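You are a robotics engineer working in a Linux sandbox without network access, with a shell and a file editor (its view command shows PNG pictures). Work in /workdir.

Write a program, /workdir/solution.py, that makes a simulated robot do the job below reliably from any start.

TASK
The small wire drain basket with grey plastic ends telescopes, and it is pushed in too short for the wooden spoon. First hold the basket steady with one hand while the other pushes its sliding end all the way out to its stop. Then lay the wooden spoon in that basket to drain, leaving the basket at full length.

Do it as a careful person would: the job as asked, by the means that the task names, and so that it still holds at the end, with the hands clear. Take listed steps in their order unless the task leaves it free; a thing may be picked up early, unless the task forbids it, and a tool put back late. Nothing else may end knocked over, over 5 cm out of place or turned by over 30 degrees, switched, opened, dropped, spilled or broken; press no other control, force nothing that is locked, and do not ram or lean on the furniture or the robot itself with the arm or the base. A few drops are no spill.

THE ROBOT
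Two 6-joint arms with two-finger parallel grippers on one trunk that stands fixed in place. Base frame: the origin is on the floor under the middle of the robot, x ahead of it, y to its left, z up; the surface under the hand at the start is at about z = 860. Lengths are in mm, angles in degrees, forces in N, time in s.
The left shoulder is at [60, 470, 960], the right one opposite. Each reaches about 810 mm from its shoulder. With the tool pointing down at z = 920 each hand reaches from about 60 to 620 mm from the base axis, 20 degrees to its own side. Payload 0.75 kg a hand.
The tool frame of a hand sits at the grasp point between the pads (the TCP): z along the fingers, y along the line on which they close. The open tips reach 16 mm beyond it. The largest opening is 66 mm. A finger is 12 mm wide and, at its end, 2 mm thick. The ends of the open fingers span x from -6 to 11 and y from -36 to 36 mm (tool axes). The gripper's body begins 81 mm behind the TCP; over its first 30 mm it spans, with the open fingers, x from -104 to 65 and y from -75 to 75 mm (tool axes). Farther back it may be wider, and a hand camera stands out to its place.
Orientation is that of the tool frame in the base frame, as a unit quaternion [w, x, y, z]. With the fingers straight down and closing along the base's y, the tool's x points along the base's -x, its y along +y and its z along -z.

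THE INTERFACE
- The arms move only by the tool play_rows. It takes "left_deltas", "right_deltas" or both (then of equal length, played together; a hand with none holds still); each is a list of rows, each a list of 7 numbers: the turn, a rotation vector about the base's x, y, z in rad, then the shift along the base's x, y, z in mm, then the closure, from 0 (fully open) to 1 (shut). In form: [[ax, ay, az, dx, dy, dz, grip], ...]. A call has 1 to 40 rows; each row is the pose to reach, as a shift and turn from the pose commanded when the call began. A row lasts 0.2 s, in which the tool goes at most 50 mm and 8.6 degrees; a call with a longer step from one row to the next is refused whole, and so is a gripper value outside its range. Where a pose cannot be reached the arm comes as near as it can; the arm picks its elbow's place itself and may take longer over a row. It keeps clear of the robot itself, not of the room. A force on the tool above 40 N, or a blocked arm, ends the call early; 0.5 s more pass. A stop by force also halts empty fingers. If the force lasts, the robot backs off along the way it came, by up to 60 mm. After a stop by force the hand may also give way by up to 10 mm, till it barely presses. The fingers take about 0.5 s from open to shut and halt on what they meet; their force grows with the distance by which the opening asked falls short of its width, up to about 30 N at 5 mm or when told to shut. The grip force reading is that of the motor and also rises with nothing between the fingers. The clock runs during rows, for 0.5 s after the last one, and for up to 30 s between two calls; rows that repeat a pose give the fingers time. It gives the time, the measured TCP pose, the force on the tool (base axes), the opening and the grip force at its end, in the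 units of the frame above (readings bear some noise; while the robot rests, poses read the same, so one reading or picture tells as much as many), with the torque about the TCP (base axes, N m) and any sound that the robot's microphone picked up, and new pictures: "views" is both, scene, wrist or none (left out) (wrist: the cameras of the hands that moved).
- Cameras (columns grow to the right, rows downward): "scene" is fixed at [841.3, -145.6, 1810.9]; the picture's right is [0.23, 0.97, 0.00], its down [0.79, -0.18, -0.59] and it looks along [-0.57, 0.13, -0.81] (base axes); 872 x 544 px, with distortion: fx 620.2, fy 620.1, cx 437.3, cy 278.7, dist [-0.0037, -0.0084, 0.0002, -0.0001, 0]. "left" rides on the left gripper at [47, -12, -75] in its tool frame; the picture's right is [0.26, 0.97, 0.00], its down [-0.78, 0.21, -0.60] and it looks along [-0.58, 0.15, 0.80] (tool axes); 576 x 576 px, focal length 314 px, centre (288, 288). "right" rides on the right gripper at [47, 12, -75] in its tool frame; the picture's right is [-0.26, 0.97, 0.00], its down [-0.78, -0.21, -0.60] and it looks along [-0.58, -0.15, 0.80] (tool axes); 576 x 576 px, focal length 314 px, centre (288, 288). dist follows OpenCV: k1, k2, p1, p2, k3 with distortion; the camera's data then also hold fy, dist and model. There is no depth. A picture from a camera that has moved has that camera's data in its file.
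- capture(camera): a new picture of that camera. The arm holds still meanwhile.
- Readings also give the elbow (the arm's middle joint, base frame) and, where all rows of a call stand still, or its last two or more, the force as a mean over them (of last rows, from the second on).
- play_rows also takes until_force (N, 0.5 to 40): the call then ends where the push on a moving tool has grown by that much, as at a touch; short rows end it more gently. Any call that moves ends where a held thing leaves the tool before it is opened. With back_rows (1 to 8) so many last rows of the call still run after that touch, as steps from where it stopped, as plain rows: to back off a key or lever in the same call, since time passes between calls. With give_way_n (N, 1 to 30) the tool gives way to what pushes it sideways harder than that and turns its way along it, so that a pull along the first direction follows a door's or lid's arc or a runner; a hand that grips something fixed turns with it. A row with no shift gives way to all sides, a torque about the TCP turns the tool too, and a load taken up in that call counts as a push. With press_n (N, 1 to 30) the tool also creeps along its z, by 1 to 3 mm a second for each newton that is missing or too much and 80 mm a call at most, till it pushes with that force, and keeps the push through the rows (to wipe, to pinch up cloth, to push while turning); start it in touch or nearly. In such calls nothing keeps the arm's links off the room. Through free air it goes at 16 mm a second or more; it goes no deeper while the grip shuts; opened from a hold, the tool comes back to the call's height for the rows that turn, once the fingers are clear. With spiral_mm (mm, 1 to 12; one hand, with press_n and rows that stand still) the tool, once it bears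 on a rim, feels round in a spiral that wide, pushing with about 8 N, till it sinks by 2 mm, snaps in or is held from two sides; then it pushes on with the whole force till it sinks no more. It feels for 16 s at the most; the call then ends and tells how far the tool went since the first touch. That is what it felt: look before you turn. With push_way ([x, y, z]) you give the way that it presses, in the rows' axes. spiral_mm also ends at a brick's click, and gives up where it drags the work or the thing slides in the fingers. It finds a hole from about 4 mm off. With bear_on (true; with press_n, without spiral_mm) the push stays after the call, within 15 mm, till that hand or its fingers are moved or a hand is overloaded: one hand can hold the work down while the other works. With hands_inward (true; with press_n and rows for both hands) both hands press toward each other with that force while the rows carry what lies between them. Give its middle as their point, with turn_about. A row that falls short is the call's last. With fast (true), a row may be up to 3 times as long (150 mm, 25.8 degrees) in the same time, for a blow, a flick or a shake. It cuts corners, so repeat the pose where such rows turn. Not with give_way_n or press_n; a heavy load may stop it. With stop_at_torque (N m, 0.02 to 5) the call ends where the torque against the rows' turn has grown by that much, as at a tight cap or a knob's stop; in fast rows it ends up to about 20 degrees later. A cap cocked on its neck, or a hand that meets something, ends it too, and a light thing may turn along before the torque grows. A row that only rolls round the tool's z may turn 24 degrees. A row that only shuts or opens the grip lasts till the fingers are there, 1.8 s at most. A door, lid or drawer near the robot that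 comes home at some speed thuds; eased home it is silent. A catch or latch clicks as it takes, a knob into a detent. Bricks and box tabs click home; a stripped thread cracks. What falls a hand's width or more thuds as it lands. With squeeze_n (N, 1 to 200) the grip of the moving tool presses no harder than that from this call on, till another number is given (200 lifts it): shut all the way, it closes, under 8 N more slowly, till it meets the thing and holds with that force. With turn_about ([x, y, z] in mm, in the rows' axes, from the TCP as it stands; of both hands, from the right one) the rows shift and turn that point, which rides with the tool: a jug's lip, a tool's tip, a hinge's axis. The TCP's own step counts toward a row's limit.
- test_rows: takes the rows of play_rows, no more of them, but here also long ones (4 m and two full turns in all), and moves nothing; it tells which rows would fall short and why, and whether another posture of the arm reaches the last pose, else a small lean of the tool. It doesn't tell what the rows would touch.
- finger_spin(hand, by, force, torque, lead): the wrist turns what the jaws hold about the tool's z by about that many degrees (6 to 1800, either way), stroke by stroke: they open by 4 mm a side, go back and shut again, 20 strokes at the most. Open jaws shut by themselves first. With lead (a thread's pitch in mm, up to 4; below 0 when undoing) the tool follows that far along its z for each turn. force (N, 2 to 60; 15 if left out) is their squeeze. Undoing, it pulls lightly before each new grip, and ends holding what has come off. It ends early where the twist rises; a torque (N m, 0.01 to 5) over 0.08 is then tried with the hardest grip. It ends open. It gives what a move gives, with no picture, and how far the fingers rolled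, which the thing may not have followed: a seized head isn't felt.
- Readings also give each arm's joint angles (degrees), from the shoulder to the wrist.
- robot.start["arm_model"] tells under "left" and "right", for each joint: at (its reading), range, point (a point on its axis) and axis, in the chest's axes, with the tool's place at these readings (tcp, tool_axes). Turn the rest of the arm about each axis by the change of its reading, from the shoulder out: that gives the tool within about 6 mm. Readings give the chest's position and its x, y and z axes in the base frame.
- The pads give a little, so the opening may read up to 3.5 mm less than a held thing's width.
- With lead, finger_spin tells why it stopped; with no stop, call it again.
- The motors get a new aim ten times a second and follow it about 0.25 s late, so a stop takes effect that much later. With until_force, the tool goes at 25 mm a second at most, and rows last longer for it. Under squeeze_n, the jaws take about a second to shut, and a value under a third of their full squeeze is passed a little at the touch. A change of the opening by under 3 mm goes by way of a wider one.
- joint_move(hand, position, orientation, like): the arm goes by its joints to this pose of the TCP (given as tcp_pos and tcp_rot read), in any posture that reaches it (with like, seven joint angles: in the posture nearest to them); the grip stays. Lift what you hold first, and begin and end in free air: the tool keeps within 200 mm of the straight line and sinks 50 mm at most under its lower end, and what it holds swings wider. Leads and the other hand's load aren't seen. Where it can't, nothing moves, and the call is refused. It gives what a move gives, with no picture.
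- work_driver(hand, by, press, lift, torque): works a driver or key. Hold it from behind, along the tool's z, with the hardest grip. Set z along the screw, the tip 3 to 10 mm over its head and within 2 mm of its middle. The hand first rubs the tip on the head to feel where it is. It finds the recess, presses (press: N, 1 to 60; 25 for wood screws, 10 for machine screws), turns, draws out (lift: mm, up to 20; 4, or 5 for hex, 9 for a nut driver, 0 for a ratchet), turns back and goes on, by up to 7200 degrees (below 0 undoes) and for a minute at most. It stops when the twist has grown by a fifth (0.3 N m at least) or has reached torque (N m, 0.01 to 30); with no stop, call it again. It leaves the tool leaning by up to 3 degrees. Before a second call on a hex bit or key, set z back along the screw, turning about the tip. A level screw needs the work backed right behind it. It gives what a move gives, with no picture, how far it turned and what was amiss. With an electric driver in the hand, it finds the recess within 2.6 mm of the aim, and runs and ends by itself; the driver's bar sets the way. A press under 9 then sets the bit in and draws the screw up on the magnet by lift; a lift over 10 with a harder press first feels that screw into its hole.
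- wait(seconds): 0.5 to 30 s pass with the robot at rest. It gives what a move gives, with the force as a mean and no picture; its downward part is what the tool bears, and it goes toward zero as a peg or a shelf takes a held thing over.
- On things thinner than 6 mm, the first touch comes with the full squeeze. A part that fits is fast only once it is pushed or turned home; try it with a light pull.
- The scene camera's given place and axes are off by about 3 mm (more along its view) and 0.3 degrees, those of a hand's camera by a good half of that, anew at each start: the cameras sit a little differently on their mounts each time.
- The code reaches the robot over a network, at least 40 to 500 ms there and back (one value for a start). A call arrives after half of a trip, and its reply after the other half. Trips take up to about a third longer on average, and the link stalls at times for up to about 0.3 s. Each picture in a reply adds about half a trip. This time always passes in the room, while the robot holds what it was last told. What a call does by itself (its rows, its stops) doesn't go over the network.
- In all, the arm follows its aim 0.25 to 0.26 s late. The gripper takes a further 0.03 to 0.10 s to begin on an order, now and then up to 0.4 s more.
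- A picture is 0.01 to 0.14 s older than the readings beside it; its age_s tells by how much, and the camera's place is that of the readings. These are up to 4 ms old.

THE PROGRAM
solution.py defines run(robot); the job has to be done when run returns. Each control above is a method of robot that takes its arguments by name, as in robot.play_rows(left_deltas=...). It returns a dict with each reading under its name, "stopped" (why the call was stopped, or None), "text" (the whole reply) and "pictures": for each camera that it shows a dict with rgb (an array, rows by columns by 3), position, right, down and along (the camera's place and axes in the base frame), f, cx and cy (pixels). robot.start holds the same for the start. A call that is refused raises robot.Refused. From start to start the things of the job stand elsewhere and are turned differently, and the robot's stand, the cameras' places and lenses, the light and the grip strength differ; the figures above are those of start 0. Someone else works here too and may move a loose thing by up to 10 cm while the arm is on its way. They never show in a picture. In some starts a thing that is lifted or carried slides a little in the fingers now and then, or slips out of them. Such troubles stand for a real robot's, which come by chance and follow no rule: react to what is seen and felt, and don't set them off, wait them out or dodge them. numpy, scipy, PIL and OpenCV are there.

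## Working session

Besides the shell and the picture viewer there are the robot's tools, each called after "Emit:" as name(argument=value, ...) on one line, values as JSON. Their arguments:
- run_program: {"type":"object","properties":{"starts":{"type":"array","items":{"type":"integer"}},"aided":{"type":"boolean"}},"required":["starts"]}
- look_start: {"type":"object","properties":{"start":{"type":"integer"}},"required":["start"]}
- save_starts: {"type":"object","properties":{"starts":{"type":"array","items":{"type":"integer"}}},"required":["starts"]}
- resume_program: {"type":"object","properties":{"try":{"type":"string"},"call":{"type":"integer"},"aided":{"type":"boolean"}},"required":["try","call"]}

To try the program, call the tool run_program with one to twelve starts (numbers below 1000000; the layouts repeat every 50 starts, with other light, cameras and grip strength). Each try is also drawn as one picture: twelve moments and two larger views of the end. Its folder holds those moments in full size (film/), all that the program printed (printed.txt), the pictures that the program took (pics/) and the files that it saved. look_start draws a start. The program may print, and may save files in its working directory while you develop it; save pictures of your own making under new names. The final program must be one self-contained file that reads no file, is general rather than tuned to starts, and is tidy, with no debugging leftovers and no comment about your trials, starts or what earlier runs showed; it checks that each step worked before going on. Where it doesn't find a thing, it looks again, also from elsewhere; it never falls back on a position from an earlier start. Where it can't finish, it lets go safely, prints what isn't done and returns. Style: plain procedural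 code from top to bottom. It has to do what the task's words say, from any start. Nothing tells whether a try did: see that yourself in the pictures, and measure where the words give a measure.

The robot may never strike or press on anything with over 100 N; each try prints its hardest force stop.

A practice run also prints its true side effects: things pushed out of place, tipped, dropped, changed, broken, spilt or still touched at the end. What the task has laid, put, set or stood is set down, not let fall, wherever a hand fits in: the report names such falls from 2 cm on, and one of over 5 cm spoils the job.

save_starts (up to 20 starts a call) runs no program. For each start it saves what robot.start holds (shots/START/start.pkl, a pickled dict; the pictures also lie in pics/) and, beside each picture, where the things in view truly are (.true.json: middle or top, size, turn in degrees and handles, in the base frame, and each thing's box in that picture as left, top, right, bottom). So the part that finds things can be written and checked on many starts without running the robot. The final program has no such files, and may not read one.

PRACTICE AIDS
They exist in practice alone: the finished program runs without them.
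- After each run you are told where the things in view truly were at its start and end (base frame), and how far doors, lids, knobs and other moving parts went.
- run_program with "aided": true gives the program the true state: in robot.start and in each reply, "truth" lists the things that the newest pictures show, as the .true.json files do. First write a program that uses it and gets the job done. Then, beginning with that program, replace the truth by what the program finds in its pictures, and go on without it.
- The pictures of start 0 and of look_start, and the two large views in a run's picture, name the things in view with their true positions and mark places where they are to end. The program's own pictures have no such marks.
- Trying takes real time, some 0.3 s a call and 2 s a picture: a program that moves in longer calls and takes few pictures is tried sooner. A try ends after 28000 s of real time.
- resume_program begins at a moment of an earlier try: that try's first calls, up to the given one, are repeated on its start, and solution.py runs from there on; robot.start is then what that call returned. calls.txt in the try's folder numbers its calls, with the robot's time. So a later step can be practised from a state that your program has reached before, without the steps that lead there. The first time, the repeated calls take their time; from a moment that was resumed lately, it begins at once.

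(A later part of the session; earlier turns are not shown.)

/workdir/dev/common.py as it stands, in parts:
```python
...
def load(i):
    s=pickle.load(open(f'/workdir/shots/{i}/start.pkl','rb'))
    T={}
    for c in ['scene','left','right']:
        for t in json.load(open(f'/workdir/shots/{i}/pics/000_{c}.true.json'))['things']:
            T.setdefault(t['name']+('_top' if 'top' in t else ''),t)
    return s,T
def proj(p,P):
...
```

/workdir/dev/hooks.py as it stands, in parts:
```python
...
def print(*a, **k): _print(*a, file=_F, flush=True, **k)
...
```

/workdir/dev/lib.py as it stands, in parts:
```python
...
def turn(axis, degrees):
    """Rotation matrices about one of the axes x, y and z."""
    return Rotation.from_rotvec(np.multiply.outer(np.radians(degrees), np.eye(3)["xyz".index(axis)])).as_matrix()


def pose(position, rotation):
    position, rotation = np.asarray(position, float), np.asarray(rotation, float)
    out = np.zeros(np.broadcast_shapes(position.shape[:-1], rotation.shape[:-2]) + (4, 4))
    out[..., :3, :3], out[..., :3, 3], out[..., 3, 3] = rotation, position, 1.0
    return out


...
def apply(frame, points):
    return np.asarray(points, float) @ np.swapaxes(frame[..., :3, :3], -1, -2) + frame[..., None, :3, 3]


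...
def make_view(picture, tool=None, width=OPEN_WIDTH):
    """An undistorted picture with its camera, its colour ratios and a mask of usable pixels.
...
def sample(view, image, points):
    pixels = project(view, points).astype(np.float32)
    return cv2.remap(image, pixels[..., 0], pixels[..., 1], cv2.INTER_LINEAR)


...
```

```bash
cd /workdir; cat src/c_move.py src/d_plan.py
```

```text
# ---------------------------------------------------------------- moving

def tool_pose(rig, hand):
    reading = rig["reading"]
    w, x, y, z = reading[hand + "_tcp_rot"]
    return pose(reading[hand + "_tcp_pos"], Rotation.from_quat([x, y, z, w]).as_matrix())


def opening(rig, hand):
    return rig["reading"][hand + "_grip_width"]


def line(start, end, step):
    """Poses along a straight move, at most a step and 8 degrees apart."""
    shift, rotation = end[:3, 3] - start[:3, 3], rotation_between(start, end)
    count = int(max(np.linalg.norm(shift) / step, np.degrees(np.linalg.norm(rotation)) / 8)) + 1
    shares = np.arange(1, count + 1)[:, None] / count
    return pose(start[:3, 3] + shares * shift, Rotation.from_rotvec(shares * rotation).as_matrix() @ start[:3, :3])


def command_for(arm, joints, senses):
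    """The pose to command so that joints which trail by their friction come to rest at these angles.

    A sense is 1 for a joint that last turned up its scale and -1 for one that turned down it.
    The shoulder's friction grows with the arm's reach.
    """
    tool = links_for(arm, joints)[1]
    reach = np.linalg.norm((tool[..., :3, 3] - 100 * tool[..., :3, 2] - arm["shoulder"])[..., :2], axis=-1)
    slack = np.array([0.12, 0.0, 0.3, 0.12, 0.2, 0.12]) + np.multiply.outer(reach, [0, 0.002, 0, 0, 0, 0])
    sag = np.array([0.0, 0.0, 0.45, 0.0, 0.1, 0.0]) + np.multiply.outer(reach, [0, 0.0028, 0, 0, 0, 0])
    return links_for(arm, joints - sag + slack * senses)[1]


def send(rig, hand, origin, commands, **options):
    rows = [[*rotation_between(origin, tool).tolist(), *(tool - origin)[:3, 3].tolist(), rig["closure"][hand]]
            for tool in commands]
    rig["reading"] = rig["robot"].play_rows(**{hand + "_deltas": rows}, **options)
    return rig["reading"]["stopped"]


def play(rig, hand, path, **options):
    """Take a hand along some poses, reckoned from where it is read. Gives the reason of an early stop, or None."""
    arm, senses = rig["arm"][hand], rig["senses"][hand]
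    joints = joints_for(arm, np.array([tool_pose(rig, hand), *path]))
    commands = [command_for(arm, joints[0], senses)]
    for last, wanted in zip(joints, joints[1:]):
        turning = (wanted - last) * senses < -0.04
        senses[turning] *= -1
        if turning[1]:
            commands.extend(line(commands[-1], command_for(arm, last, senses), 45))
        commands.extend(line(commands[-1], command_for(arm, wanted, senses), 45))
    for first in range(0, len(commands) - 1, 40):
        stopped = send(rig, hand, commands[first], commands[first + 1:first + 41], **options)
        if stopped:
            return stopped
    return None


def slide_to(rig, hand, goal, step=15.0, **options):
    return play(rig, hand, line(tool_pose(rig, hand), goal, step), **options)


def miss(rig, hand, goal):
    return np.linalg.norm((tool_pose(rig, hand) - goal)[:3, 3])


def settle_at(rig, hand, goal, within=3.0, step=15.0):
    """Move in a line and correct until the reading agrees. True where the hand got near the goal."""
    for _ in range(4):
        if slide_to(rig, hand, goal, step):
            return False
        if miss(rig, hand, goal) < within:
            break
    return miss(rig, hand, goal) < within + 8


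def set_opening(rig, hand, width, **options):
    rig["closure"][hand] = float(np.clip(1 - width / OPEN_WIDTH, 0, 1))
    send(rig, hand, np.eye(4), [np.eye(4)] * 2, **options)


def joint_path(arm, waypoints):
    """Poses along straight moves of the joints through some waypoints."""
    path = []
    for start, end in zip(waypoints, waypoints[1:]):
        fine = links_for(arm, np.linspace(joints_for(arm, start), joints_for(arm, end), 41))[1]
        length = max(np.linalg.norm(np.diff(fine[:, :3, 3], axis=0), axis=1).max() / 32,
                     max(np.linalg.norm(rotation_between(a, b)) for a, b in zip(fine, fine[1:])) / np.radians(6.5))
        count = int(40 * length) + 2
        path.extend(links_for(arm, np.linspace(joints_for(arm, start), joints_for(arm, end), count))[1][1:])


def raised(arm, tool, height):
    """A pose at least this high, drawn toward the shoulder as far as the reach demands."""
    inward = np.r_[(arm["shoulder"] - tool[:3, 3])[:2], 0]
    inward /= np.linalg.norm(inward)
    tools = shifted(tool, np.outer(np.arange(0, 200, 10), inward) + [0, 0, max(height - tool[2, 3], 0)])
    return tools[np.argmin(strain(arm, tools) + 0.1 * np.arange(len(tools)))]


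def parking_pose(rig, hand):
    return pose(rig["arm"][hand]["shoulder"] + [240, 0, 170], DOWN)


def route(rig, hand, goal, other=None):
    """A path through free air over the things on the counter, and its least gap to the other arm."""
    arm, start = rig["arm"][hand], tool_pose(rig, hand)
    other = tool_pose(rig, OTHER[hand]) if other is None else other
    lowest = min(TABLE + 135, start[2, 3] - 20, goal[2, 3] - 20)
    far = np.linalg.norm((goal - start)[:3, 3]) > 90 or np.linalg.norm(rotation_between(start, goal)) > 0.6
    options = [] if far else [[start, goal]]
    for height in (TABLE + 185, TABLE + 250):
        options.append([start, raised(arm, start, height), raised(arm, goal, height), goal])
    options.append([start, raised(arm, start, TABLE + 250), parking_pose(rig, hand), raised(arm, goal, TABLE + 250), goal])
    best = None
    for waypoints in options:
        path = joint_path(arm, waypoints)
        gap = min(arms_gap(rig, {hand: tool, OTHER[hand]: other}) for tool in path[::-2])
        if path[:, 2, 3].min() >= lowest and (best is None or gap > best[1]):
            best = (path, gap)
        if best is not None and best[1] > 45:
            break
    return best or (path, gap)


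def travel(rig, hand, goal):
    """Carry a hand through free air to a pose. True where it got there."""
    path, _ = route(rig, hand, goal)
    return play(rig, hand, path) is None and settle_at(rig, hand, goal, 5.0)


def look(rig, camera):
    picture = rig["robot"].capture(camera=camera)["pictures"][camera]
    if camera == "scene":
        return make_view(picture)
    return make_view(picture, tool_pose(rig, camera), opening(rig, camera))


# ---------------------------------------------------------------- the arms and what they must keep clear of

def arm_geometry(start, hand):
    model = start["arm_model"][hand]
    shoulder, elbow, wrist = (np.array(model["point"][k]) for k in (1, 3, 5))
    return {"shoulder": shoulder + start["chest position"], "upper": np.linalg.norm(elbow - shoulder),
            "fore": np.linalg.norm(wrist - elbow), "hand": np.linalg.norm(np.array(model["tcp"]) - wrist)}


def joints_for(arm, tool):
    """Waist, upper arm's lean, elbow's bend and three wrist angles. The bend is 0 out of reach."""
    wrist = tool[..., :3, 3] - arm["hand"] * tool[..., :3, 2] - arm["shoulder"]
    upper, fore = arm["upper"], arm["fore"]
    waist = np.degrees(np.arctan2(wrist[..., 1], wrist[..., 0]))
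    bend = np.arccos(np.clip(((wrist ** 2).sum(-1) - upper ** 2 - fore ** 2) / (2 * upper * fore), -1, 1))
    lean = (np.arctan2(np.hypot(wrist[..., 0], wrist[..., 1]), wrist[..., 2])
            - np.arctan2(fore * np.sin(bend), upper + fore * np.cos(bend)))
    rest = np.swapaxes(turn("z", waist) @ turn("y", np.degrees(lean + bend)), -1, -2) @ tool[..., :3, :3]
    angles = (lean, bend, np.arctan2(rest[..., 1, 2], rest[..., 0, 2]), np.arccos(np.clip(rest[..., 2, 2], -1, 1)),
              np.arctan2(rest[..., 2, 1], -rest[..., 2, 0]))
    return np.stack([waist, *np.degrees(angles)], -1)


def links_for(arm, joints):
    """Elbow and tool pose for some joint angles."""
    waist, lean, bend, roll, pitch, spin = np.moveaxis(joints, -1, 0)
    elbow = arm["shoulder"] + arm["upper"] * (turn("z", waist) @ turn("y", lean))[..., 2]
    forearm = turn("z", waist) @ turn("y", lean + bend)
    axes = forearm @ turn("z", roll) @ turn("y", pitch) @ turn("z", spin)
    return elbow, pose(elbow + arm["fore"] * forearm[..., 2] + arm["hand"] * axes[..., 2], axes)


def shortfall(value, good, bad):
    """A cost that is 0 at a good value, rises to 1 near a bad one and is prohibitive beyond."""
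    share = np.maximum((value - good) / (bad - good), 0)
    return share ** 2 + 100 * (share >= 1)


def strain(arm, tool):
    """The cost of the posture for a tool pose: high near a straight arm or a joint's limit."""
    _, lean, bend, roll, pitch, spin = np.moveaxis(joints_for(arm, tool), -1, 0)
    return (2 * shortfall(bend, 42, 18) + shortfall(bend, 135, 155) + shortfall(lean, 68, 78)
            + shortfall(np.abs(roll), 90, 140) + shortfall(pitch, 112, 122) + shortfall(pitch, 30, 12)
            + shortfall(np.abs(spin), 140, 165))


def body_points():
    """Points over the gripper's rail, its two cameras and the wrist, in the tool frame."""
    boxes = (((-30, 25), (-76, 76), (-118, -78)), ((25, 66), (-22, 22), (-85, -65)),
             ((-108, -30), (-25, 25), (-135, -88)), ((-35, 35), (-35, 35), (-235, -118)))
    ticks = [[np.linspace(a, b, int(np.ceil((b - a) / step)) + 1) for a, b in box] for box, step in zip(boxes, (20, 22, 26, 40))]
    return np.array([point for axes in ticks for point in itertools.product(*axes)])


def finger_points(width):
    rings = np.array([finger_corners(width, side).reshape(4, 4, 3) for side in (-1, 1)])
    return np.concatenate([(rings[:, :-1] + k * np.diff(rings, axis=1)).reshape(-1, 3) for k in (0, 0.25, 0.5, 0.75)])


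def basket_gap(points, slide):
    """The least distance from points in the basket's frame to its ends, sides and floor, or the counter."""
    far = SLIDING_EDGE + slide
    boxes = (((FIXED_EDGE, 0, 0), (FIXED_WALL, 94, RIM)), ((SLIDING_WALL + slide, 0, 0), (far, 94, RIM)),
             ((FIXED_EDGE, 79, 0), (far, 94, RIM - 4)), ((FIXED_EDGE, 0, 0), (far, 94, FLOOR)))
    folded = np.stack([points[..., 0], np.abs(points[..., 1]), points[..., 2]], -1)
    gaps = [np.linalg.norm(folded - np.clip(folded, low, high), axis=-1) for low, high in boxes]
    return np.min([*gaps, points[..., 2]], axis=(0, -1))


def overhang(rig, frame, points):
    """How far points reach out of the space between the robot and the basket, where other things stand."""
    corners = apply(frame, [[u, v, 0] for u in (FIXED_EDGE, SLIDING_EDGE + TRAVEL) for v in (-94, 94)])[:, :2]
    front = [rig["arm"][hand]["shoulder"][:2] + [ahead, 0] for hand in HANDS for ahead in (-200, 330)]
    hull = cv2.convexHull(np.float32([*corners, *front]))[:, 0].astype(float)
    edges = np.roll(hull, -1, 0) - hull
    normals = np.c_[edges[:, 1], -edges[:, 0]] / np.linalg.norm(edges, axis=1)[:, None]
    outside = (points[..., :2] @ normals.T - (normals * hull).sum(1)).max(-1)
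    return np.minimum(outside, TABLE + 240 - points[..., 2]).max(-1)


def arm_points(arm, tool):
    """Points over a whole arm, and the thickness round each."""
    elbow, _ = links_for(arm, joints_for(arm, tool))
    wrist = tool[:3, 3] - arm["hand"] * tool[:3, 2]
    links = np.r_[np.linspace(arm["shoulder"], elbow, 8), np.linspace(elbow, wrist, 10)]
    hand = apply(tool, np.r_[body_points()[::2], finger_corners(OPEN_WIDTH, 1), finger_corners(OPEN_WIDTH, -1)])
    return np.r_[links, hand], np.r_[np.full(len(links), 45.0), np.full(len(hand), 4.0)]


def arms_gap(rig, tools):
    (a, thick_a), (b, thick_b) = (arm_points(rig["arm"][hand], tools[hand]) for hand in HANDS)
    return (np.linalg.norm(a[:, None] - b[None], axis=-1) - thick_a[:, None] - thick_b).min()


# ---------------------------------------------------------------- planning the two hands at the basket

def end_approaches(forward_leans, spins):
    """Ways to stand over an end of the basket: offset across it, two leans and the tool's axes."""
    v, side, forward, spin = np.array(list(itertools.product(
        (-60, -30, 0, 30, 60), np.arange(-56, 57, 8), forward_leans, spins))).T
    return v, side, forward, turn("y", -forward) @ turn("x", side) @ turn("z", spin) @ DOWN


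def backed_off(tool, height):
    """The pose drawn back along the fingers until it is this much higher."""
    return shifted(tool, height * tool[..., :3, 2] / tool[..., 2:3, 2])


def stations_cost(rig, hand, frame, stations):
    """The cost of reach and clearance over some (tool pose in the basket's frame, slide) pairs."""
    costs = []
    for local, slide in stations:
        tool = frame @ local
        reach = strain(rig["arm"][hand], tool)
        cost, some = reach.copy(), reach < 100
        cost[some] += shortfall(basket_gap(apply(local[some], body_points()), slide), 25, 6)
        cost[some] += (np.maximum(overhang(rig, frame, apply(tool[some], body_points()[::2])) + 15, 0) / 35) ** 2
        costs.append(cost)
    return np.max(costs, axis=0)


def view_cost(local):
    """The cost of a hand camera that looks along the counter rather than down on it."""
    return 1.5 * (1 + (local[..., :3, :3] @ np.array([-0.58, 0, 0.81]))[..., 2]) ** 2


def hold_options(rig, hand, frame, slide):
    """Grips on the rim of the fixed end, best first, in the basket's frame."""
    v, side, forward, axes = end_approaches(np.arange(-32, 41, 8), (-90, 90))
    rim = np.stack([np.full(len(v), (FIXED_WALL + FIXED_EDGE) / 2), v, np.full(len(v), RIM)], -1)
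    grips = pose(rim + 10 * axes[..., 2], axes)
    cost = stations_cost(rig, hand, frame, ((grips, slide), (backed_off(grips, HOVER), slide)))
    cost += (side / 45) ** 2 + ((forward - 10) / 24) ** 2 + 0.4 * (v / 60) ** 2 + view_cost(grips)
    cost += 0.5 * (axes[:, 1, 0] * v < 0)
    return [(cost[i], grips[i]) for i in np.argsort(cost)[:60] if cost[i] < 100]


def push_options(rig, hand, frame, slide):
    """Ways to set fingers against the inside of the sliding end, best first: cost, pose and opening.

    Shut fingers push where there is room. An open hand astride the rim pushes with its inner
    finger where the end moves toward the arm, and two fingertips do it at the edge of the reach.
    """
    ways = ((0, (-90, 90), np.arange(-8, 57, 8), 45, 16, 0.0),
            (OPEN_WIDTH, (-90, 90), np.arange(-32, 17, 8), 52, 0, 0.4),
            (26, (0, 180), np.arange(24, 65, 8), 56, 30, 0.5))
    options = []
    for width, spins, leans, tip_height, liked, extra in ways:
        v, side, forward, axes = end_approaches(leans, spins)
        fingers = finger_points(width) @ np.swapaxes(axes, -1, -2)
        pushing = np.ones(fingers.shape[:2], bool)
        if width == OPEN_WIDTH:
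            pushing = np.outer(axes[:, 0, 1], finger_points(width)[:, 1]) < 0
        height = tip_height - np.where(pushing, fingers[..., 2], 99).min(1)
        pushing &= fingers[..., 2] + height[:, None] < RIM + 3
        lead = np.where(pushing, fingers[..., 0], -99).max(1)
        touches = pose(np.stack([SLIDING_WALL + slide - lead, v, height], -1), axes)
        before = shifted(touches, [-RUN_UP, 0, 0])
        after = shifted(touches, [TRAVEL - slide + 10, 0, 0])
        cost = stations_cost(rig, hand, frame, ((before, slide), (backed_off(before, HOVER), slide), (after, TRAVEL + 10)))
        cost += extra + (side / 50) ** 2 + ((forward - liked) / 32) ** 2 + 0.8 * (v / 60) ** 2 + view_cost(touches)
        across = np.where(fingers[..., 2] + height[:, None] < RIM, np.abs(fingers[..., 1] + v[:, None]), 0).max(1)
        cost += shortfall(across, 55, 72) + shortfall(fingers[..., 2].min(1) + height, 30, 14)
        options += [(cost[i], touches[i], width) for i in np.flatnonzero(cost < 100)]
    return sorted(options, key=lambda option: option[0])[:60]


def plan_extension(rig, basket):
    """Choose the holding hand, its grip and the other hand's push. None where the arms can't do it."""
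    frame, slide = level_frame(basket), basket[3]
    pairs = []
    for holder in HANDS:
        holds, pushes = hold_options(rig, holder, frame, slide), push_options(rig, OTHER[holder], frame, slide)
        pairs += [(a + b, holder, grip, touch, width) for (a, grip), (b, touch, width) in itertools.product(holds, pushes)]
    best = None
    for cost, holder, grip, touch, width in sorted(pairs, key=lambda pair: pair[0])[:1500]:
        if best is not None and cost >= best["cost"]:
            break
        before = shifted(touch, [-RUN_UP, 0, 0])
        stations = (before, backed_off(before, HOVER), shifted(touch, [TRAVEL - slide, 0, 0]))
        gap = min(arms_gap(rig, {holder: frame @ grip, OTHER[holder]: frame @ tool}) for tool in stations)
        cost += 2 * shortfall(gap, 70, 25)
        if cost < 100 and (best is None or cost < best["cost"]):
            best = {"cost": cost, "holder": holder, "grip": grip, "touch": touch, "width": width}
    return best
```

```bash
cd /workdir; cat dev/exp1.py dev/hooks.py dev/mk.sh dev/sum.sh dev/common.py dev/t_plan.py dev/mont.py
```

```text
def truth_line(rig):
    t=rig['robot'].truth
    return t['drain basket']['centre'],t['drain basket']['yaw'],t['drain basket']['tilt'],t['drain basket sliding end']['now']
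def target(place,local):
    t=level_frame(place)@local
    return pose(t[:3,3],hand_tilt(place)@t[:3,:3])
def run(robot):
    rig={"robot":robot,"reading":robot.start,"senses":{h:np.ones(6) for h in HANDS},"closure":{h:0.0 for h in HANDS},"arm":{h:arm_geometry(robot.start,h) for h in HANDS}}
    basket,m,lead=search_basket(make_view(robot.start['pictures']['scene']),0)
    print('basket',basket.round(1),m,lead,truth_line(rig))
    plan=plan_extension(rig,basket)
    H=plan['holder'];P=OTHER[H]
    print(H,plan['width'],plan['cost'])
    loc={H:plan['grip'],P:shifted(plan['touch'],[-RUN_UP,0,0])}
    seen={h:basket.copy() for h in HANDS}
    def see(h,free=False):
        v=look(rig,h);seen[h],m=fit_basket(v,seen[h],(10,5,2.5,1),free)
        print('see',h,seen[h].round(1),round(m,2),truth_line(rig));return m
    for h in (H,P):
        travel(rig,h,target(seen[h],backed_off(loc[h],HOVER+40)));see(h)
        settle_at(rig,h,target(seen[h],backed_off(loc[h],HOVER)));see(h)
    h=H
    settle_at(rig,h,target(seen[h],backed_off(loc[h],HOVER)))
    settle_at(rig,h,target(seen[h],loc[h]),step=8);see(h)
    set_opening(rig,h,0,squeeze_n=20);see(h);see(P)
    h=P
    settle_at(rig,h,target(seen[h],backed_off(loc[h],HOVER)))
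    set_opening(rig,h,plan['width'])
    settle_at(rig,h,target(seen[h],loc[h]),step=8);see(h)
    u=level_frame(seen[H])[:3,0];p0={h:tool_pose(rig,h) for h in HANDS}
    u=level_frame(seen[P])[:3,0];t0=target(seen[P],loc[P])
    for k,d in enumerate((40,80,115,122,129,136,143)):
        slide_to(rig,P,shifted(t0,u*d),6)
        v=look(rig,'scene')
        F=level_frame(seen[H])[:3,:3]
        print('push',d,[((tool_pose(rig,h)-p0[h])[:3,3]@F).round(1) for h in (H,P)],[(np.array(rig['reading'][h+'_force'])@F).round(0) for h in (H,P)],opening(rig,H),truth_line(rig))
    seen[P][3]=110;see(P);seen[H][3]=110;see(H)
    slide_to(rig,P,shifted(tool_pose(rig,P),-u*25),6)
    slide_to(rig,P,backed_off(tool_pose(rig,P),HOVER),10);set_opening(rig,P,66);see(P)
    set_opening(rig,H,66);slide_to(rig,H,backed_off(tool_pose(rig,H),HOVER),10);see(H)
    for h in (P,H):travel(rig,h,parking_pose(rig,h))
    b=basket.copy();b[3]=100
    print(fit_basket(look(rig,'scene'),b,(5,2.5,1),True),truth_line(rig))


# ======== development hooks
import pickle as _pk, time as _tm
np.set_printoptions(suppress=True, linewidth=200)
_F = open('debug.txt', 'w')
_print = print
def print(*a, **k): _print(*a, file=_F, flush=True, **k)
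class _Spy:
    def __init__(s, r): s.r = r; s.start = r.start; s.Refused = r.Refused; s.n = 0; s.log = []; s.truth = {}; s.last = r.start; s.note(r.start)
    def note(s, o):
        for t in o.get('truth', []): s.truth[t['name'] + ('_top' if 'top' in t else '')] = t
    def __getattr__(s, k):
        f = getattr(s.r, k)
        def g(**kw):
            s.n += 1
            try: o = f(**kw)
            except s.Refused as e:
                print(f'  [{s.n}] {k} REFUSED', e); raise
            s.note(o)
            if 'left_tcp_pos' in o:
                s.last = o
                for h in ('left', 'right'):
                    if h + '_deltas' in kw or kw.get('hand') == h:
                        d = kw.get(h + '_deltas')
                        print(f"  [{s.n}] t={o['time']} {h[0]} n={len(d) if d else k} d={np.round(d[-1][3:6]).astype(int) if d else ''} pos={o[h+'_tcp_pos']} F={np.round(o[h+'_force']).astype(int)} w={o[h+'_grip_width']}", {a: b for a, b in kw.items() if not a.endswith('deltas')} or '', o['stopped'] or '')
                extra = [l for l in o['text'].split('\n') if not l.startswith(('time', 'left_', 'right_', 'chest')) and 'joints allow' not in l]
                if extra: print('      TEXT', ' / '.join(extra)[:300])
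            for c, p in o.get('pictures', {}).items():
                s.log.append((s.n, c, {a: b for a, b in p.items()}, {a: b for a, b in s.last.items() if a.startswith(('left_', 'right_', 'time'))}, dict(s.truth)))
            return o
        return g
_run = run
def run(robot):
    spy = _Spy(robot)
    try: _run(spy)
    finally:
        for e in spy.log: e[2]['rgb'] = cv2.imencode('.png', e[2]['rgb'])[1] if not _SLIM else None
        _pk.dump(spy.log, open('log.pkl', 'wb'))
_SLIM = False
cd /workdir; cat src/[a-z]_*.py src/par.py > dev/lib.py
for d in "$@"; do echo "== $d"; cat $d/printed.txt | tail -5; grep -v '^  \[' $d/debug.txt | sed 's/array//g; s/\.0,/,/g; s/  */ /g' | cut -c1-150; done
import json,pickle,numpy as np,cv2
def load(i):
    s=pickle.load(open(f'/workdir/shots/{i}/start.pkl','rb'))
    T={}
    for c in ['scene','left','right']:
        for t in json.load(open(f'/workdir/shots/{i}/pics/000_{c}.true.json'))['things']:
            T.setdefault(t['name']+('_top' if 'top' in t else ''),t)
    return s,T
def proj(p,P):
    P=np.asarray(P,float)-p['position']
    x=P@p['right'];y=P@p['down'];z=P@p['along']
    x=x/z;y=y/z
    if p.get('dist') is not None:
        k1,k2,p1,p2,k3=p['dist'];r2=x*x+y*y
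        k=1+k1*r2+k2*r2*r2+k3*r2**3
        x,y=x*k+2*p1*x*y+p2*(r2+2*x*x),y*k+p1*(r2+2*y*y)+2*p2*x*y
    return np.stack([p['cx']+p['f']*x,p['cy']+p.get('fy',p['f'])*y],-1)
def bpose(T):
    e=T['drain basket sliding end'];b=T['drain basket']
    d=np.array(e['handles'][0])-np.array(b['centre'])
    y=np.mean([np.arctan2(d[1],d[0])*1, np.arctan2(d[1],d[0])+((np.radians(b['yaw'])-np.arctan2(d[1],d[0])+np.pi)%(2*np.pi)-np.pi)])
    return np.array([b['centre'][0],b['centre'][1],y])
def bworld(pose,P,z0=860):
    P=np.asarray(P,float);c,s=np.cos(pose[2]),np.sin(pose[2])
    return np.stack([pose[0]+c*P[...,0]-s*P[...,1],pose[1]+s*P[...,0]+c*P[...,1],z0+P[...,2]],-1)
import sys,time; sys.path.insert(0,'dev')
from common import *
from lib import *
def desc(g):
    z=g[:3,2];side=np.degrees(np.arcsin(z[1]));fw=np.degrees(np.arctan2(z[0],-z[2]))
    return f'v{g[1,3]:4.0f} s{side:4.0f} f{fw:4.0f} cam{np.sign(g[1,0]):2.0f}'
for i in range(40):
    s,T=load(i);tr=bpose(T);t0=time.time()
    rig={'arm':{h:arm_geometry(s,h) for h in HANDS}}
    if i==0:
        for h in HANDS:
            t=pose(s[h+'_tcp_pos'],Rotation.from_quat(s[h+'_tcp_rot'],scalar_first=True).as_matrix());q=joints_for(rig['arm'][h],t);print(rig['arm'][h],q,np.abs(links_for(rig['arm'][h],q)[1]-t).max())
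    b=np.array([tr[0],tr[1],np.degrees(tr[2]),0,0,0,0])
    p=plan_extension(rig,b)
    if p and p['cost']<2.5: continue
    if p is None: print(i,b[:3].round(),'NONE');continue
    F=level_frame(b);h=p['holder'];o=OTHER[h]
    print(i,b[:3].round(),f"{p['cost']:.1f}",h[0],desc(p['grip']),'|',desc(p['touch']),p['width'],'bend',joints_for(rig['arm'][h],F@p['grip'])[2].round(),joints_for(rig['arm'][o],F@p['touch'])[2].round(),joints_for(rig['arm'][o],F@shifted(p['touch'],[110,0,0]))[2].round(),'gap',round(arms_gap(rig,{h:F@p['grip'],o:F@p['touch']})),'over',[round(overhang(rig,F,apply(F@p[k],body_points()))) for k in('grip','touch')],round(time.time()-t0,1))
import sys,cv2,numpy as np
out=sys.argv[1];n=int(sys.argv[2]);sc=float(sys.argv[3])
ims=[cv2.imread(f) for f in sys.argv[4:]]
ims=[cv2.resize(i,None,fx=sc,fy=sc,interpolation=cv2.INTER_CUBIC if sc>1 else cv2.INTER_AREA) for i in ims]
H=max(i.shape[0] for i in ims);W=max(i.shape[1] for i in ims)
for i,f in zip(ims,sys.argv[4:]): cv2.putText(i,f.split('/')[-1][:-4],(5,18),0,.6,(0,0,255),2)
ims=[cv2.copyMakeBorder(i,0,H-i.shape[0],0,W-i.shape[1],0) for i in ims]
while len(ims)%n: ims.append(np.zeros_like(ims[0]))
cv2.imwrite(out,np.vstack([np.hstack(ims[i:i+n]) for i in range(0,len(ims),n)]))
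```

```bash
cd /workdir; cut -c1-230 runs/006_start5/debug.txt; ls runs/006_start5 runs/006_start5/pics
```

```text
basket [ 506.1  232.6 -106.1    0.     0.     0.     0. ] 0.8628960847854614 0.08058834075927734 ([506.0, 232.0, 900.0], -106.0, 0, -0.0)
left 66.0 3.3675084988487693
  [1] t=4.7 l n=10 d=[163 145 -80] pos=[456.7, 338.3, 1051.6] F=[ 3 -2  8] w=66.4  
  [2] t=5.8 l n=1 d=[ 2 -2 -2] pos=[458.0, 339.1, 1044.4] F=[-16   8  -9] w=66.4  
see left [ 508.4  234.3 -104.9    0.    -5.     0.1   -1.7] 0.86 ([506.0, 232.0, 900.0], -106.0, 0, -0.0)
  [4] t=8.3 l n=3 d=[  8   5 -46] pos=[467.9, 341.8, 1003.4] F=[ 4 -1  8] w=66.4  
  [5] t=9.5 l n=2 d=[-4  1 10] pos=[467.9, 342.3, 1002.4] F=[14 -6  3] w=66.4  
see left [ 508.2  234.1 -105.2    0.    -4.5   -0.4   -2.1] 0.81 ([506.0, 232.0, 900.0], -106.0, 0, -0.0)
  [7] t=17.5 r n=29 d=[  88  498 -102] pos=[389.1, 29.6, 1038.3] F=[10 17  6] w=65.9  
  [8] t=18.6 r n=2 d=[  2   5 -32] pos=[390.1, 31.6, 1023.2] F=[-2 -7  2] w=65.9  
  [9] t=19.8 r n=2 d=[-2 -4 32] pos=[389.9, 30.2, 1026.5] F=[ 1  1 -8] w=65.9  
see right [ 508.2  227.1 -105.2    0.   -10.6   -0.3    1.8] 0.85 ([506.0, 232.0, 900.0], -106.0, 0, -0.0)
  [11] t=22.9 r n=5 d=[ 32   9 -70] pos=[415.9, 36.5, 982.1] F=[ -8 -13  -1] w=65.9  
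  [12] t=23.9 r n=1 d=[ 2 -2 -4] pos=[418.3, 35.7, 977.7] F=[-12 -20  -5] w=65.9  
see right [ 508.9  227.2 -105.4    0.    -9.2   -0.2    2.1] 0.8 ([506.0, 232.0, 900.0], -106.0, 0, -0.0)
  [14] t=26.2 l n=1 d=[0 0 0] pos=[466.2, 342.4, 1001.8] F=[16 -7  5] w=66.4  
  [15] t=29.2 l n=11 d=[ 15   8 -87] pos=[479.0, 349.0, 927.5] F=[ 3 -3  7] w=66.4  
see left [ 509.2  231.4 -105.5    0.    -1.1    1.5   -0.7] 0.68 ([506.0, 232.0, 900.0], -106.0, 0, -0.0)
  [17] t=33.1 l n=2 d=[0 0 0] pos=[479.2, 348.7, 925.4] F=[ 3 -2  8] w=36.8 {'squeeze_n': 20} 
see left [ 508.8  234.9 -106.9    0.    -1.1    0.9   -1.1] 0.66 ([507.0, 236.0, 900.0], -107.0, 0, -0.0)
see right [ 509.9  231.7 -106.     0.    -9.4   -0.1    2.3] 0.79 ([507.0, 236.0, 900.0], -107.0, 0, -0.0)
  [20] t=37.0 r n=1 d=[-4  7  3] pos=[417.3, 41.3, 979.0] F=[-12 -21  -5] w=65.9  
  [21] t=38.2 r n=2 d=[0 0 0] pos=[417.1, 41.5, 979.1] F=[-10 -21  -4] w=65.9  
  [22] t=41.4 r n=12 d=[ 47  21 -74] pos=[462.7, 64.5, 905.7] F=[-16 -25  -2] w=65.9  
see right [ 510.   230.9 -105.7    0.    -6.7   -0.5    1.9] 0.65 ([507.0, 236.0, 900.0], -107.0, 0, 0.0)
  [24] t=45.0 r n=8 d=[-10 -40  23] pos=[449.2, 28.4, 906.1] F=[16 27 -2] w=65.9  
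push 40 [array([ 2.4,  0.1, -0.2]), array([38.5, -2.4,  0.4])] [array([2., 2., 8.]), array([-30.,   8.,  -2.])] 36.6 ([504.0, 234.0, 900.0], -107.0, 0, 9.7)
  [26] t=47.8 r n=8 d=[ -8 -43  -3] pos=[439.5, -11.1, 908.8] F=[11 23 -2] w=65.9  
push 80 [array([ 3.7, -0.2, -0.4]), array([79.1, -0.2,  3.1])] [array([2., 3., 7.]), array([-25.,   4.,  -2.])] 36.5 ([505.0, 232.0, 900.0], -107.0, 0, 48.2)
  [28] t=50.5 r n=7 d=[ -8 -37  -5] pos=[432.5, -47.3, 910.0] F=[10 20 -1] w=65.9  
push 115 [array([ 4.1, -0.2, -0.6]), array([115.7,   3.6,   4.3])] [array([3., 2., 6.]), array([-22.,   3.,  -1.])] 36.6 ([506.0, 232.0, 900.0], -106.0, 0, 84.9)
  [30] t=52.1 r n=2 d=[-3 -7 -3] pos=[430.6, -55.7, 911.1] F=[11 20  0] w=65.9  
push 122 [array([ 4.2, -0.3, -0.6]), array([124.3,   4.3,   5.4])] [array([3., 2., 6.]), array([-22.,   4.,  -0.])] 36.4 ([506.0, 232.0, 900.0], -106.0, 0, 92.6)
  [32] t=53.7 r n=2 d=[-3 -6 -4] pos=[428.9, -59.6, 911.3] F=[11 20  2] w=65.9  
push 129 [array([ 4.3, -0.3, -0.7]), array([128.6,   3.8,   5.6])] [array([3., 2., 7.]), array([-22.,   5.,   2.])] 36.4 ([505.0, 232.0, 900.0], -107.0, 0, 96.4)
  [34] t=55.4 r n=2 d=[-3 -8 -5] pos=[426.6, -65.7, 911.9] F=[10 19  0] w=65.9  
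push 136 [array([ 4.4, -0.3, -0.8]), array([135.1,   3.4,   6.2])] [array([3., 2., 6.]), array([-21.,   4.,   0.])] 36.4 ([505.0, 232.0, 900.0], -107.0, 0, 102.5)
  [36] t=57.0 r n=2 d=[-2 -9 -5] pos=[424.0, -75.2, 911.1] F=[12 23  5] w=65.9  
push 143 [array([ 6.8, -0.2, -0.9]), array([144.9,   3.6,   5.4])] [array([5., 2., 5.]), array([-25.,   4.,   5.])] 36.4 ([504.0, 229.0, 900.0], -107.0, 0, 110.0)
see right [ 518.2  220.2 -108.9  110.    -5.3   -1.1   -0.2] 0.69 ([504.0, 229.0, 900.0], -107.0, 0, 110.0)
see left [ 508.7  229.1 -106.1  110.    -2.     1.4   -1.1] 0.7 ([504.0, 229.0, 900.0], -107.0, 0, 110.0)
  [40] t=63.0 r n=6 d=[  5  26 -15] pos=[432.9, -64.9, 892.6] F=[ -9 -13   1] w=65.9  
  [41] t=65.8 r n=10 d=[-41 -21  87] pos=[394.7, -79.5, 965.4] F=[ 9 14 -2] w=65.9  
  [42] t=67.0 r n=2 d=[0 0 0] pos=[394.4, -79.7, 965.4] F=[10 13 -3] w=65.9  
see right [ 507.6  224.  -106.8  110.    -7.3   -0.4    1.6] 0.79 ([504.0, 230.0, 900.0], -107.0, 0, 110.0)
  [44] t=70.1 l n=2 d=[0 0 0] pos=[477.1, 343.0, 924.3] F=[-2  2 -1] w=66.1  
  [45] t=72.7 l n=9 d=[-17  -8  90] pos=[461.1, 344.2, 995.9] F=[ -2   1 -10] w=66.1  
see left [ 508.7  229.6 -105.8  110.    -3.8    1.4   -1.5] 0.76 ([505.0, 230.0, 900.0], -107.0, 0, 110.0)
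  [47] t=80.8 r n=30 d=[ -96 -390  149] pos=[301.2, -469.3, 1128.3] F=[9 2 5] w=65.9  
  [48] t=81.8 r n=1 d=[ 0 -2  5] pos=[299.6, -471.0, 1130.6] F=[ 2  2 -6] w=65.9  
  [49] t=84.8 l n=11 d=[-166  129  117] pos=[302.8, 473.4, 1128.3] F=[13 -2  8] w=66.1  
  [50] t=85.8 l n=1 d=[-3 -4  2] pos=[299.4, 470.6, 1129.8] F=[11  1  6] w=66.1  
(array([ 504.34618394,  230.76668145, -106.80996579,  110.29625074,    0.        ,    0.        ,    0.        ]), 0.8526612520217896) ([505.0, 230.0, 900.0], -107.0, 0, 110.0)
runs/006_start5:
calls.txt
debug.txt
film
film.png
log.pkl
pics
printed.txt
solution.py

runs/006_start5/pics:
000_left.json
000_left.png
000_right.json
000_right.png
000_scene.json
000_scene.png
004_left.json
004_left.png
007_left.json
007_left.png
012_right.json
012_right.png
016_right.json
016_right.png
020_left.json
020_left.png
022_left.json
022_left.png
023_right.json
023_right.png
029_right.json
029_right.png
031_scene.json
031_scene.png
033_scene.json
033_scene.png
035_scene.json
035_scene.png
037_scene.json
037_scene.png
039_scene.json
039_scene.png
041_scene.json
041_scene.png
043_scene.json
043_scene.png
044_right.json
044_right.png
045_left.json
045_left.png
050_right.json
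050_right.png
054_left.json
054_left.png
060_scene.json
060_scene.png
```

View /workdir/start0/pics/000_scene.png

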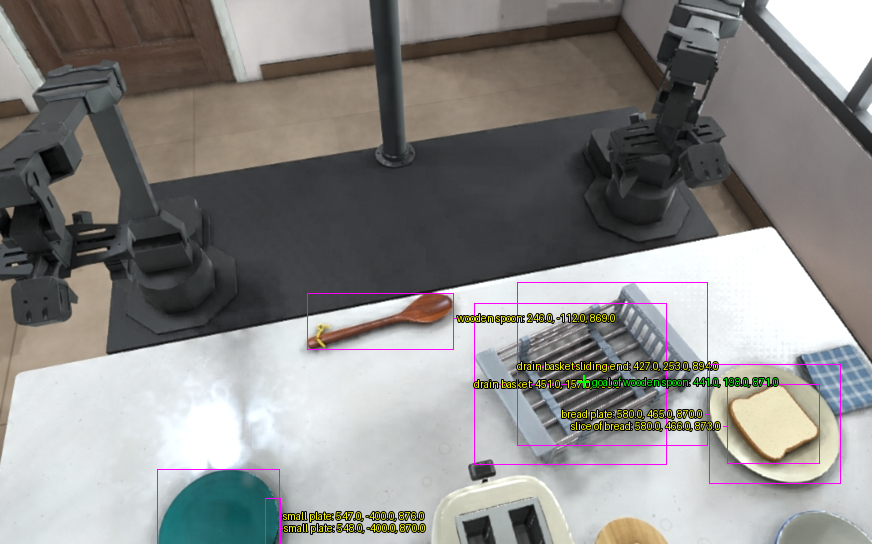

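```bash
cd /workdir; P=runs/006_start5/pics; python dev/mont.py dev/m0.png 4 0.6 $P/004_left.png $P/007_left.png $P/020_left.png $P/022_left.png $P/016_right.png $P/029_right.png $P/044_right.png $P/050_right.png; sh dev/sum.sh runs/006_start22; cat shots/0/pics/000_scene.true.json | head -c 2500
```

```text
== runs/006_start22
basket [501.5 269.3 16.7 0. 0. 0. 0. ] 0.8752338886260986 0.11572617292404175 ([501, 263, 900.0], 17, 0, -0.0)
right 26 7.314521422172183
see right [506. 266.1 16.3 0. -12. 2.1 -1.5] 0.71 ([501, 263, 900.0], 17, 0, -0.0)
see right [504.2 267.7 16.2 0. -5.5 0.9 -1.8] 0.67 ([501, 263, 900.0], 17, 0, -0.0)
see left [493.5 263.5 14.9 0. -4.5 -1.3 0.9] 0.84 ([501, 263, 900.0], 17, 0, -0.0)
see left [496. 265.8 15.1 0. -1.3 -1.3 1.7] 0.78 ([501, 263, 900.0], 17, 0, -0.0)
see right [501.2 266.7 16.7 0. 2.6 1.2 -1. ] 0.75 ([501, 263, 900.0], 17, 0, -0.0)
see right [499.3 266. 16.8 0. 5. -0.2 -1.8] 0.7 ([500, 262, 901.0], 17, 0, -0.1)
see left [495.2 264.9 15.2 0. -1.2 -1.5 1.7] 0.78 ([500, 262, 901.0], 17, 0, -0.1)
see left [493.6 269.4 15. 0. -1.6 -2. 1.2] 0.82 ([500, 262, 900.0], 17, 0, -0.1)
push 40 [([ 3. , -3.2, -0.2]), ([37.7, -2.6, -1.1])] [([-7., -7., 2.]), ([-19., 8., 3.])] 25.6 ([505, 260, 900.0], 17, 0, 14.0)
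push 80 [([ 3.1, -3.1, -0.2]), ([80.4, -0.2, -0.6])] [([-6., -7., 1.]), ([-21., 9., 2.])] 25.5 ([504, 260, 900.0], 17, 0, 56.0)
push 115 [([ 3.2, -3. , -0.2]), ([116.7, 0.7, -0.4])] [([-5., -5., 1.]), ([-24., 10., 2.])] 25.5 ([504, 260, 900.0], 17, 0, 91.3)
push 122 [([ 3.3, -3. , -0.2]), ([123. , 2.7, -2.4])] [([-4., -6., 2.]), ([-25., 10., 1.])] 25.1 ([504, 261, 900.0], 17, 0, 97.8)
push 129 [([ 3.4, -3.1, -0.2]), ([130.8, 2.2, -2.7])] [([-3., -5., 2.]), ([-26., 12., 1.])] 25.3 ([504, 260, 900.0], 17, 0, 105.3)
push 136 [([ 3.6, -3.1, -0.2]), ([136.1, 1.1, -2.2])] [([-13., -12., 2.]), ([-26., 11., 2.])] 25.3 ([505, 260, 900.0], 17, 0, 110.0)
push 143 [([ 8. , -7.4, -0.2]), ([141.3, -4.7, -1.9])] [([ -9., -11., 0.]), ([-30., 13., 0.])] 25.6 ([511, 257, 901.0], 17, 0, 110.0)
see left [502.1 279.3 12.8 110. 0.3 -3.2 -3.1] 0.39 ([511, 257, 900.0], 17, 0, 110.0)
see right [510.6 260.9 16.7 110. 3.1 0.2 -1.9] 0.62 ([511, 257, 900.0], 17, 0, 110.0)
see left [499.9 267.9 14.8 110. 0.3 -1.8 0.1] 0.73 ([505, 260, 900.0], 17, 0, 110.0)
see right [508.7 266.3 16.4 110. -2.6 0.4 -1.8] 0.66 ([505, 260, 900.0], 17, 0, 110.0)
(([505.68893495, 266.990996 , 16.55492013, 110.16519005, 0. , 0. , 0. ]), 0.6766481995582581) ([505, 260, 900.0], 17, 0, 110.0)
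{"time_s": 0.0, "things": [{"name": "drain basket", "centre": [451.0, 157.0, 900.0], "size": [242.0, 188.0, 81.0], "yaw": 104.0, "tilt": 0, "foot_top_z": [860.0, 941.0], "box": [474, 303, 666, 464]}, {"name": "drain basket sliding end", "centre": [427.0, 253.0, 894.0], "handles": [[407.0, 336.0, 938.0]], "moves": "slides", "axis": [-0.24, 0.97, 0.0], "now": -0.0, "shut_open": [0.0, 110.0], "box": [517, 282, 707, 445]}, {"name": "wooden spoon", "centre": [246.0, -112.0, 869.0], "size": [268.0, 66.0, 19.0], "yaw": -85.0, "tilt": 0, "foot_top_z": [860.0, 879.0], "box": [307, 293, 453, 349]}, {"name": "drain basket", "top": [441.0, 198.0, 871.0], "size": [220.0, 132.0], "yaw": 104.0}, {"name": "small plate", "centre": [547.0, -400.0, 876.0], "size": [170.0, 167.0, 20.0], "yaw": -160.0, "tilt": 0, "foot_top_z": [866.0, 886.0], "box": [157, 469, 279, 559]}, {"name": "small plate", "centre": [548.0, -400.0, 870.0], "size": [170.0, 167.0, 20.0], "yaw": 180.0, "tilt": 0, "foot_top_z": [860.0, 880.0], "box": [265, 498, 280, 559]}, {"name": "slice of bread", "centre": [580.0, 466.0, 873.0], "corners": [[538.0, 412.0, 870.0], [635.0, 426.0, 873.0], [613.0, 526.0, 877.0], [526.0, 508.0, 869.0]], "top_z": 879.0, "box": [727, 384, 819, 463]}, {"name": "bread plate", "centre": [580.0, 465.0, 870.0], "size": [200.0, 197.0, 20.0], "yaw": 180.0, "tilt": 0, "foot_top_z": [860.0, 880.0], "box": [709, 364, 840, 483]}]}
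```

View /workdir/dev/m0.png

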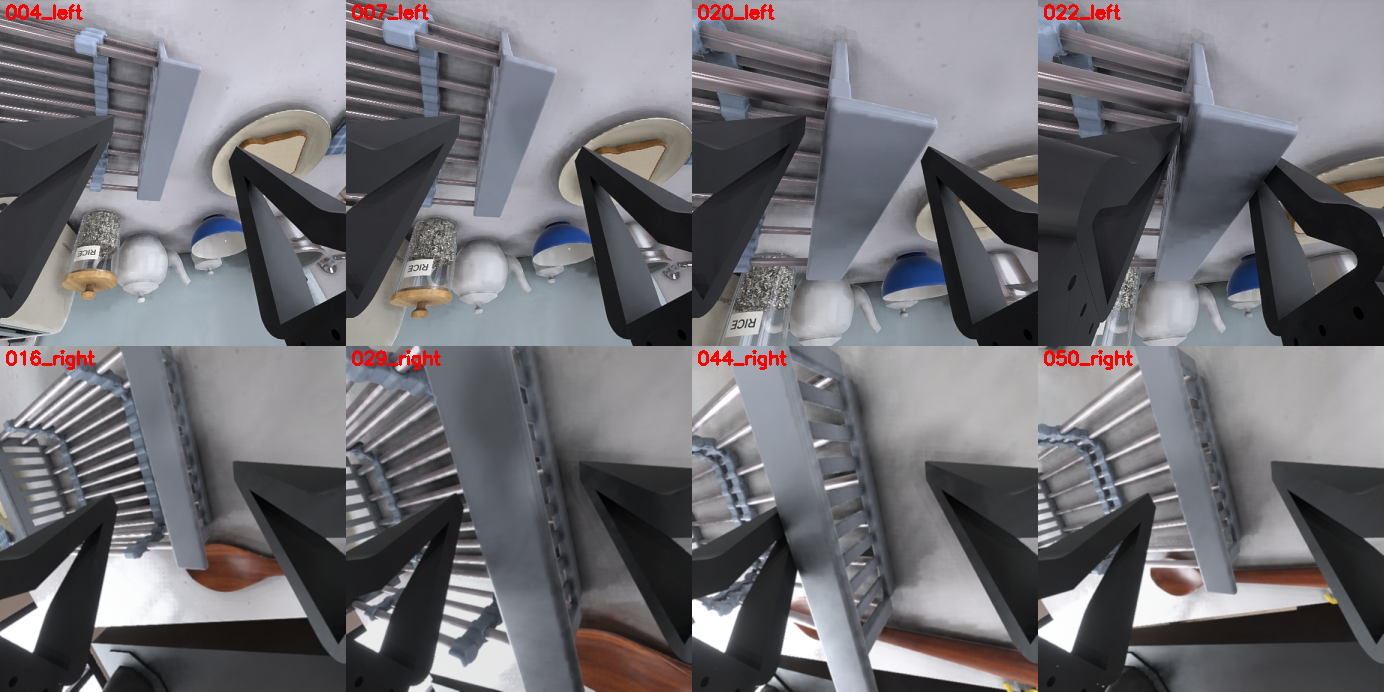

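```bash
cd /workdir; cat > dev/sp0.py <<'E'
import sys; sys.path.insert(0,'dev')
from common import *
from lib import *
acc=[];tiles=[];st=[]
u,v=np.meshgrid(np.arange(-170,170,.5),np.arange(-60,60,.5))
for i in range(40):
    s,T=load(i);t=T['wooden spoon'];p=s['pictures']['scene'];V=make_view(p)
    F=pose([t['centre'][0],t['centre'][1],870],turn('z',t['yaw']))
    P=apply(F,np.stack([u,v,0*u],-1))
    b=sample(V,V['blue'],P);r=sample(V,V['red'],P)
    m=(r>0.2).astype(np.float32)
    mom=cv2.moments(m);cx,cy=mom['m10']/mom['m00'],mom['m01']/mom['m00']
    px=proj(p,P).astype(np.float32);rgb=cv2.remap(p['rgb'],px[...,0],px[...,1],cv2.INTER_CUBIC)
    st.append((i,cx/2-170,cy/2-60,np.median(r[m>0]),np.median(b[m>0])))
    M=np.float32([[1,0,290-cx],[0,1,120-cy]])
    acc.append(cv2.warpAffine(rgb,M,rgb.shape[1::-1]).astype(float))
    if i<5:tiles.append(rgb)
st=np.array(st);print(st[:,1:].mean(0),st[:,1:].std(0),st[:,1:].min(0),st[:,1:].max(0))
A=np.mean(acc,0).astype(np.uint8);tiles.append(A)
cv2.imwrite('dev/m0.png',np.vstack([np.hstack(tiles[k:k+2]) for k in (0,2,4)])[...,::-1])
g=A[...,1].astype(float);half=(np.median(g[200:230])+np.median(g[115:125,200:500]))/2
for x in range(40,680,20):
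    col=np.flatnonzero(g[40:200,x]<half)
    print(x/2-170,(col.min()+40)/2-60 if len(col) else None,(col.max()+40)/2-60 if len(col) else None,end=' | ')
L=pickle.load(open('runs/006_start5/log.pkl','rb'));print(L[-1][4].get('drain basket_top'),L[-1][4]['drain basket'])
E
OMP_NUM_THREADS=1 python dev/sp0.py
```

```text
[-27.98646676   3.75664002   0.46809219  -0.72244575] [10.52313622  5.09338764  0.03066036  0.06166005] [-79.50963378  -7.81498731   0.40620896  -0.8672322 ] [-4.15540068 15.31553258  0.5321877  -0.60945058]
-150.0 None None | -140.0 None None | -130.0 -12.0 14.5 | -120.0 -23.0 24.0 | -110.0 -27.5 29.0 | -100.0 -30.5 32.5 | -90.0 -31.5 34.5 | -80.0 -30.5 34.5 | -70.0 -27.0 32.5 | -60.0 -22.5 29.0 | -50.0 -17.5 25.0 | -40.0 -12.0 21.0 | -30.0 -8.5 18.5 | -20.0 -8.0 17.0 | -10.0 -7.5 16.0 | 0.0 -7.5 16.0 | 10.0 -8.0 16.0 | 20.0 -8.0 16.0 | 30.0 -8.0 16.0 | 40.0 -8.0 16.5 | 50.0 -8.5 16.5 | 60.0 -8.5 17.0 | 70.0 -9.0 17.5 | 80.0 -9.5 17.5 | 90.0 -10.0 17.5 | 100.0 -19.5 18.0 | 110.0 -12.0 13.5 | 120.0 -6.0 17.5 | 130.0 -9.0 15.0 | 140.0 None None | 150.0 None None | 160.0 None None | {'name': 'drain basket', 'top': [492.0, 189.0, 871.0], 'size': [220.0, 132.0], 'yaw': -107.0} {'name': 'drain basket', 'centre': [505.0, 230.0, 900.0], 'size': [242.0, 188.0, 81.0], 'yaw': -107.0, 'tilt': 0, 'foot_top_z': [860.0, 941.0]}
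```

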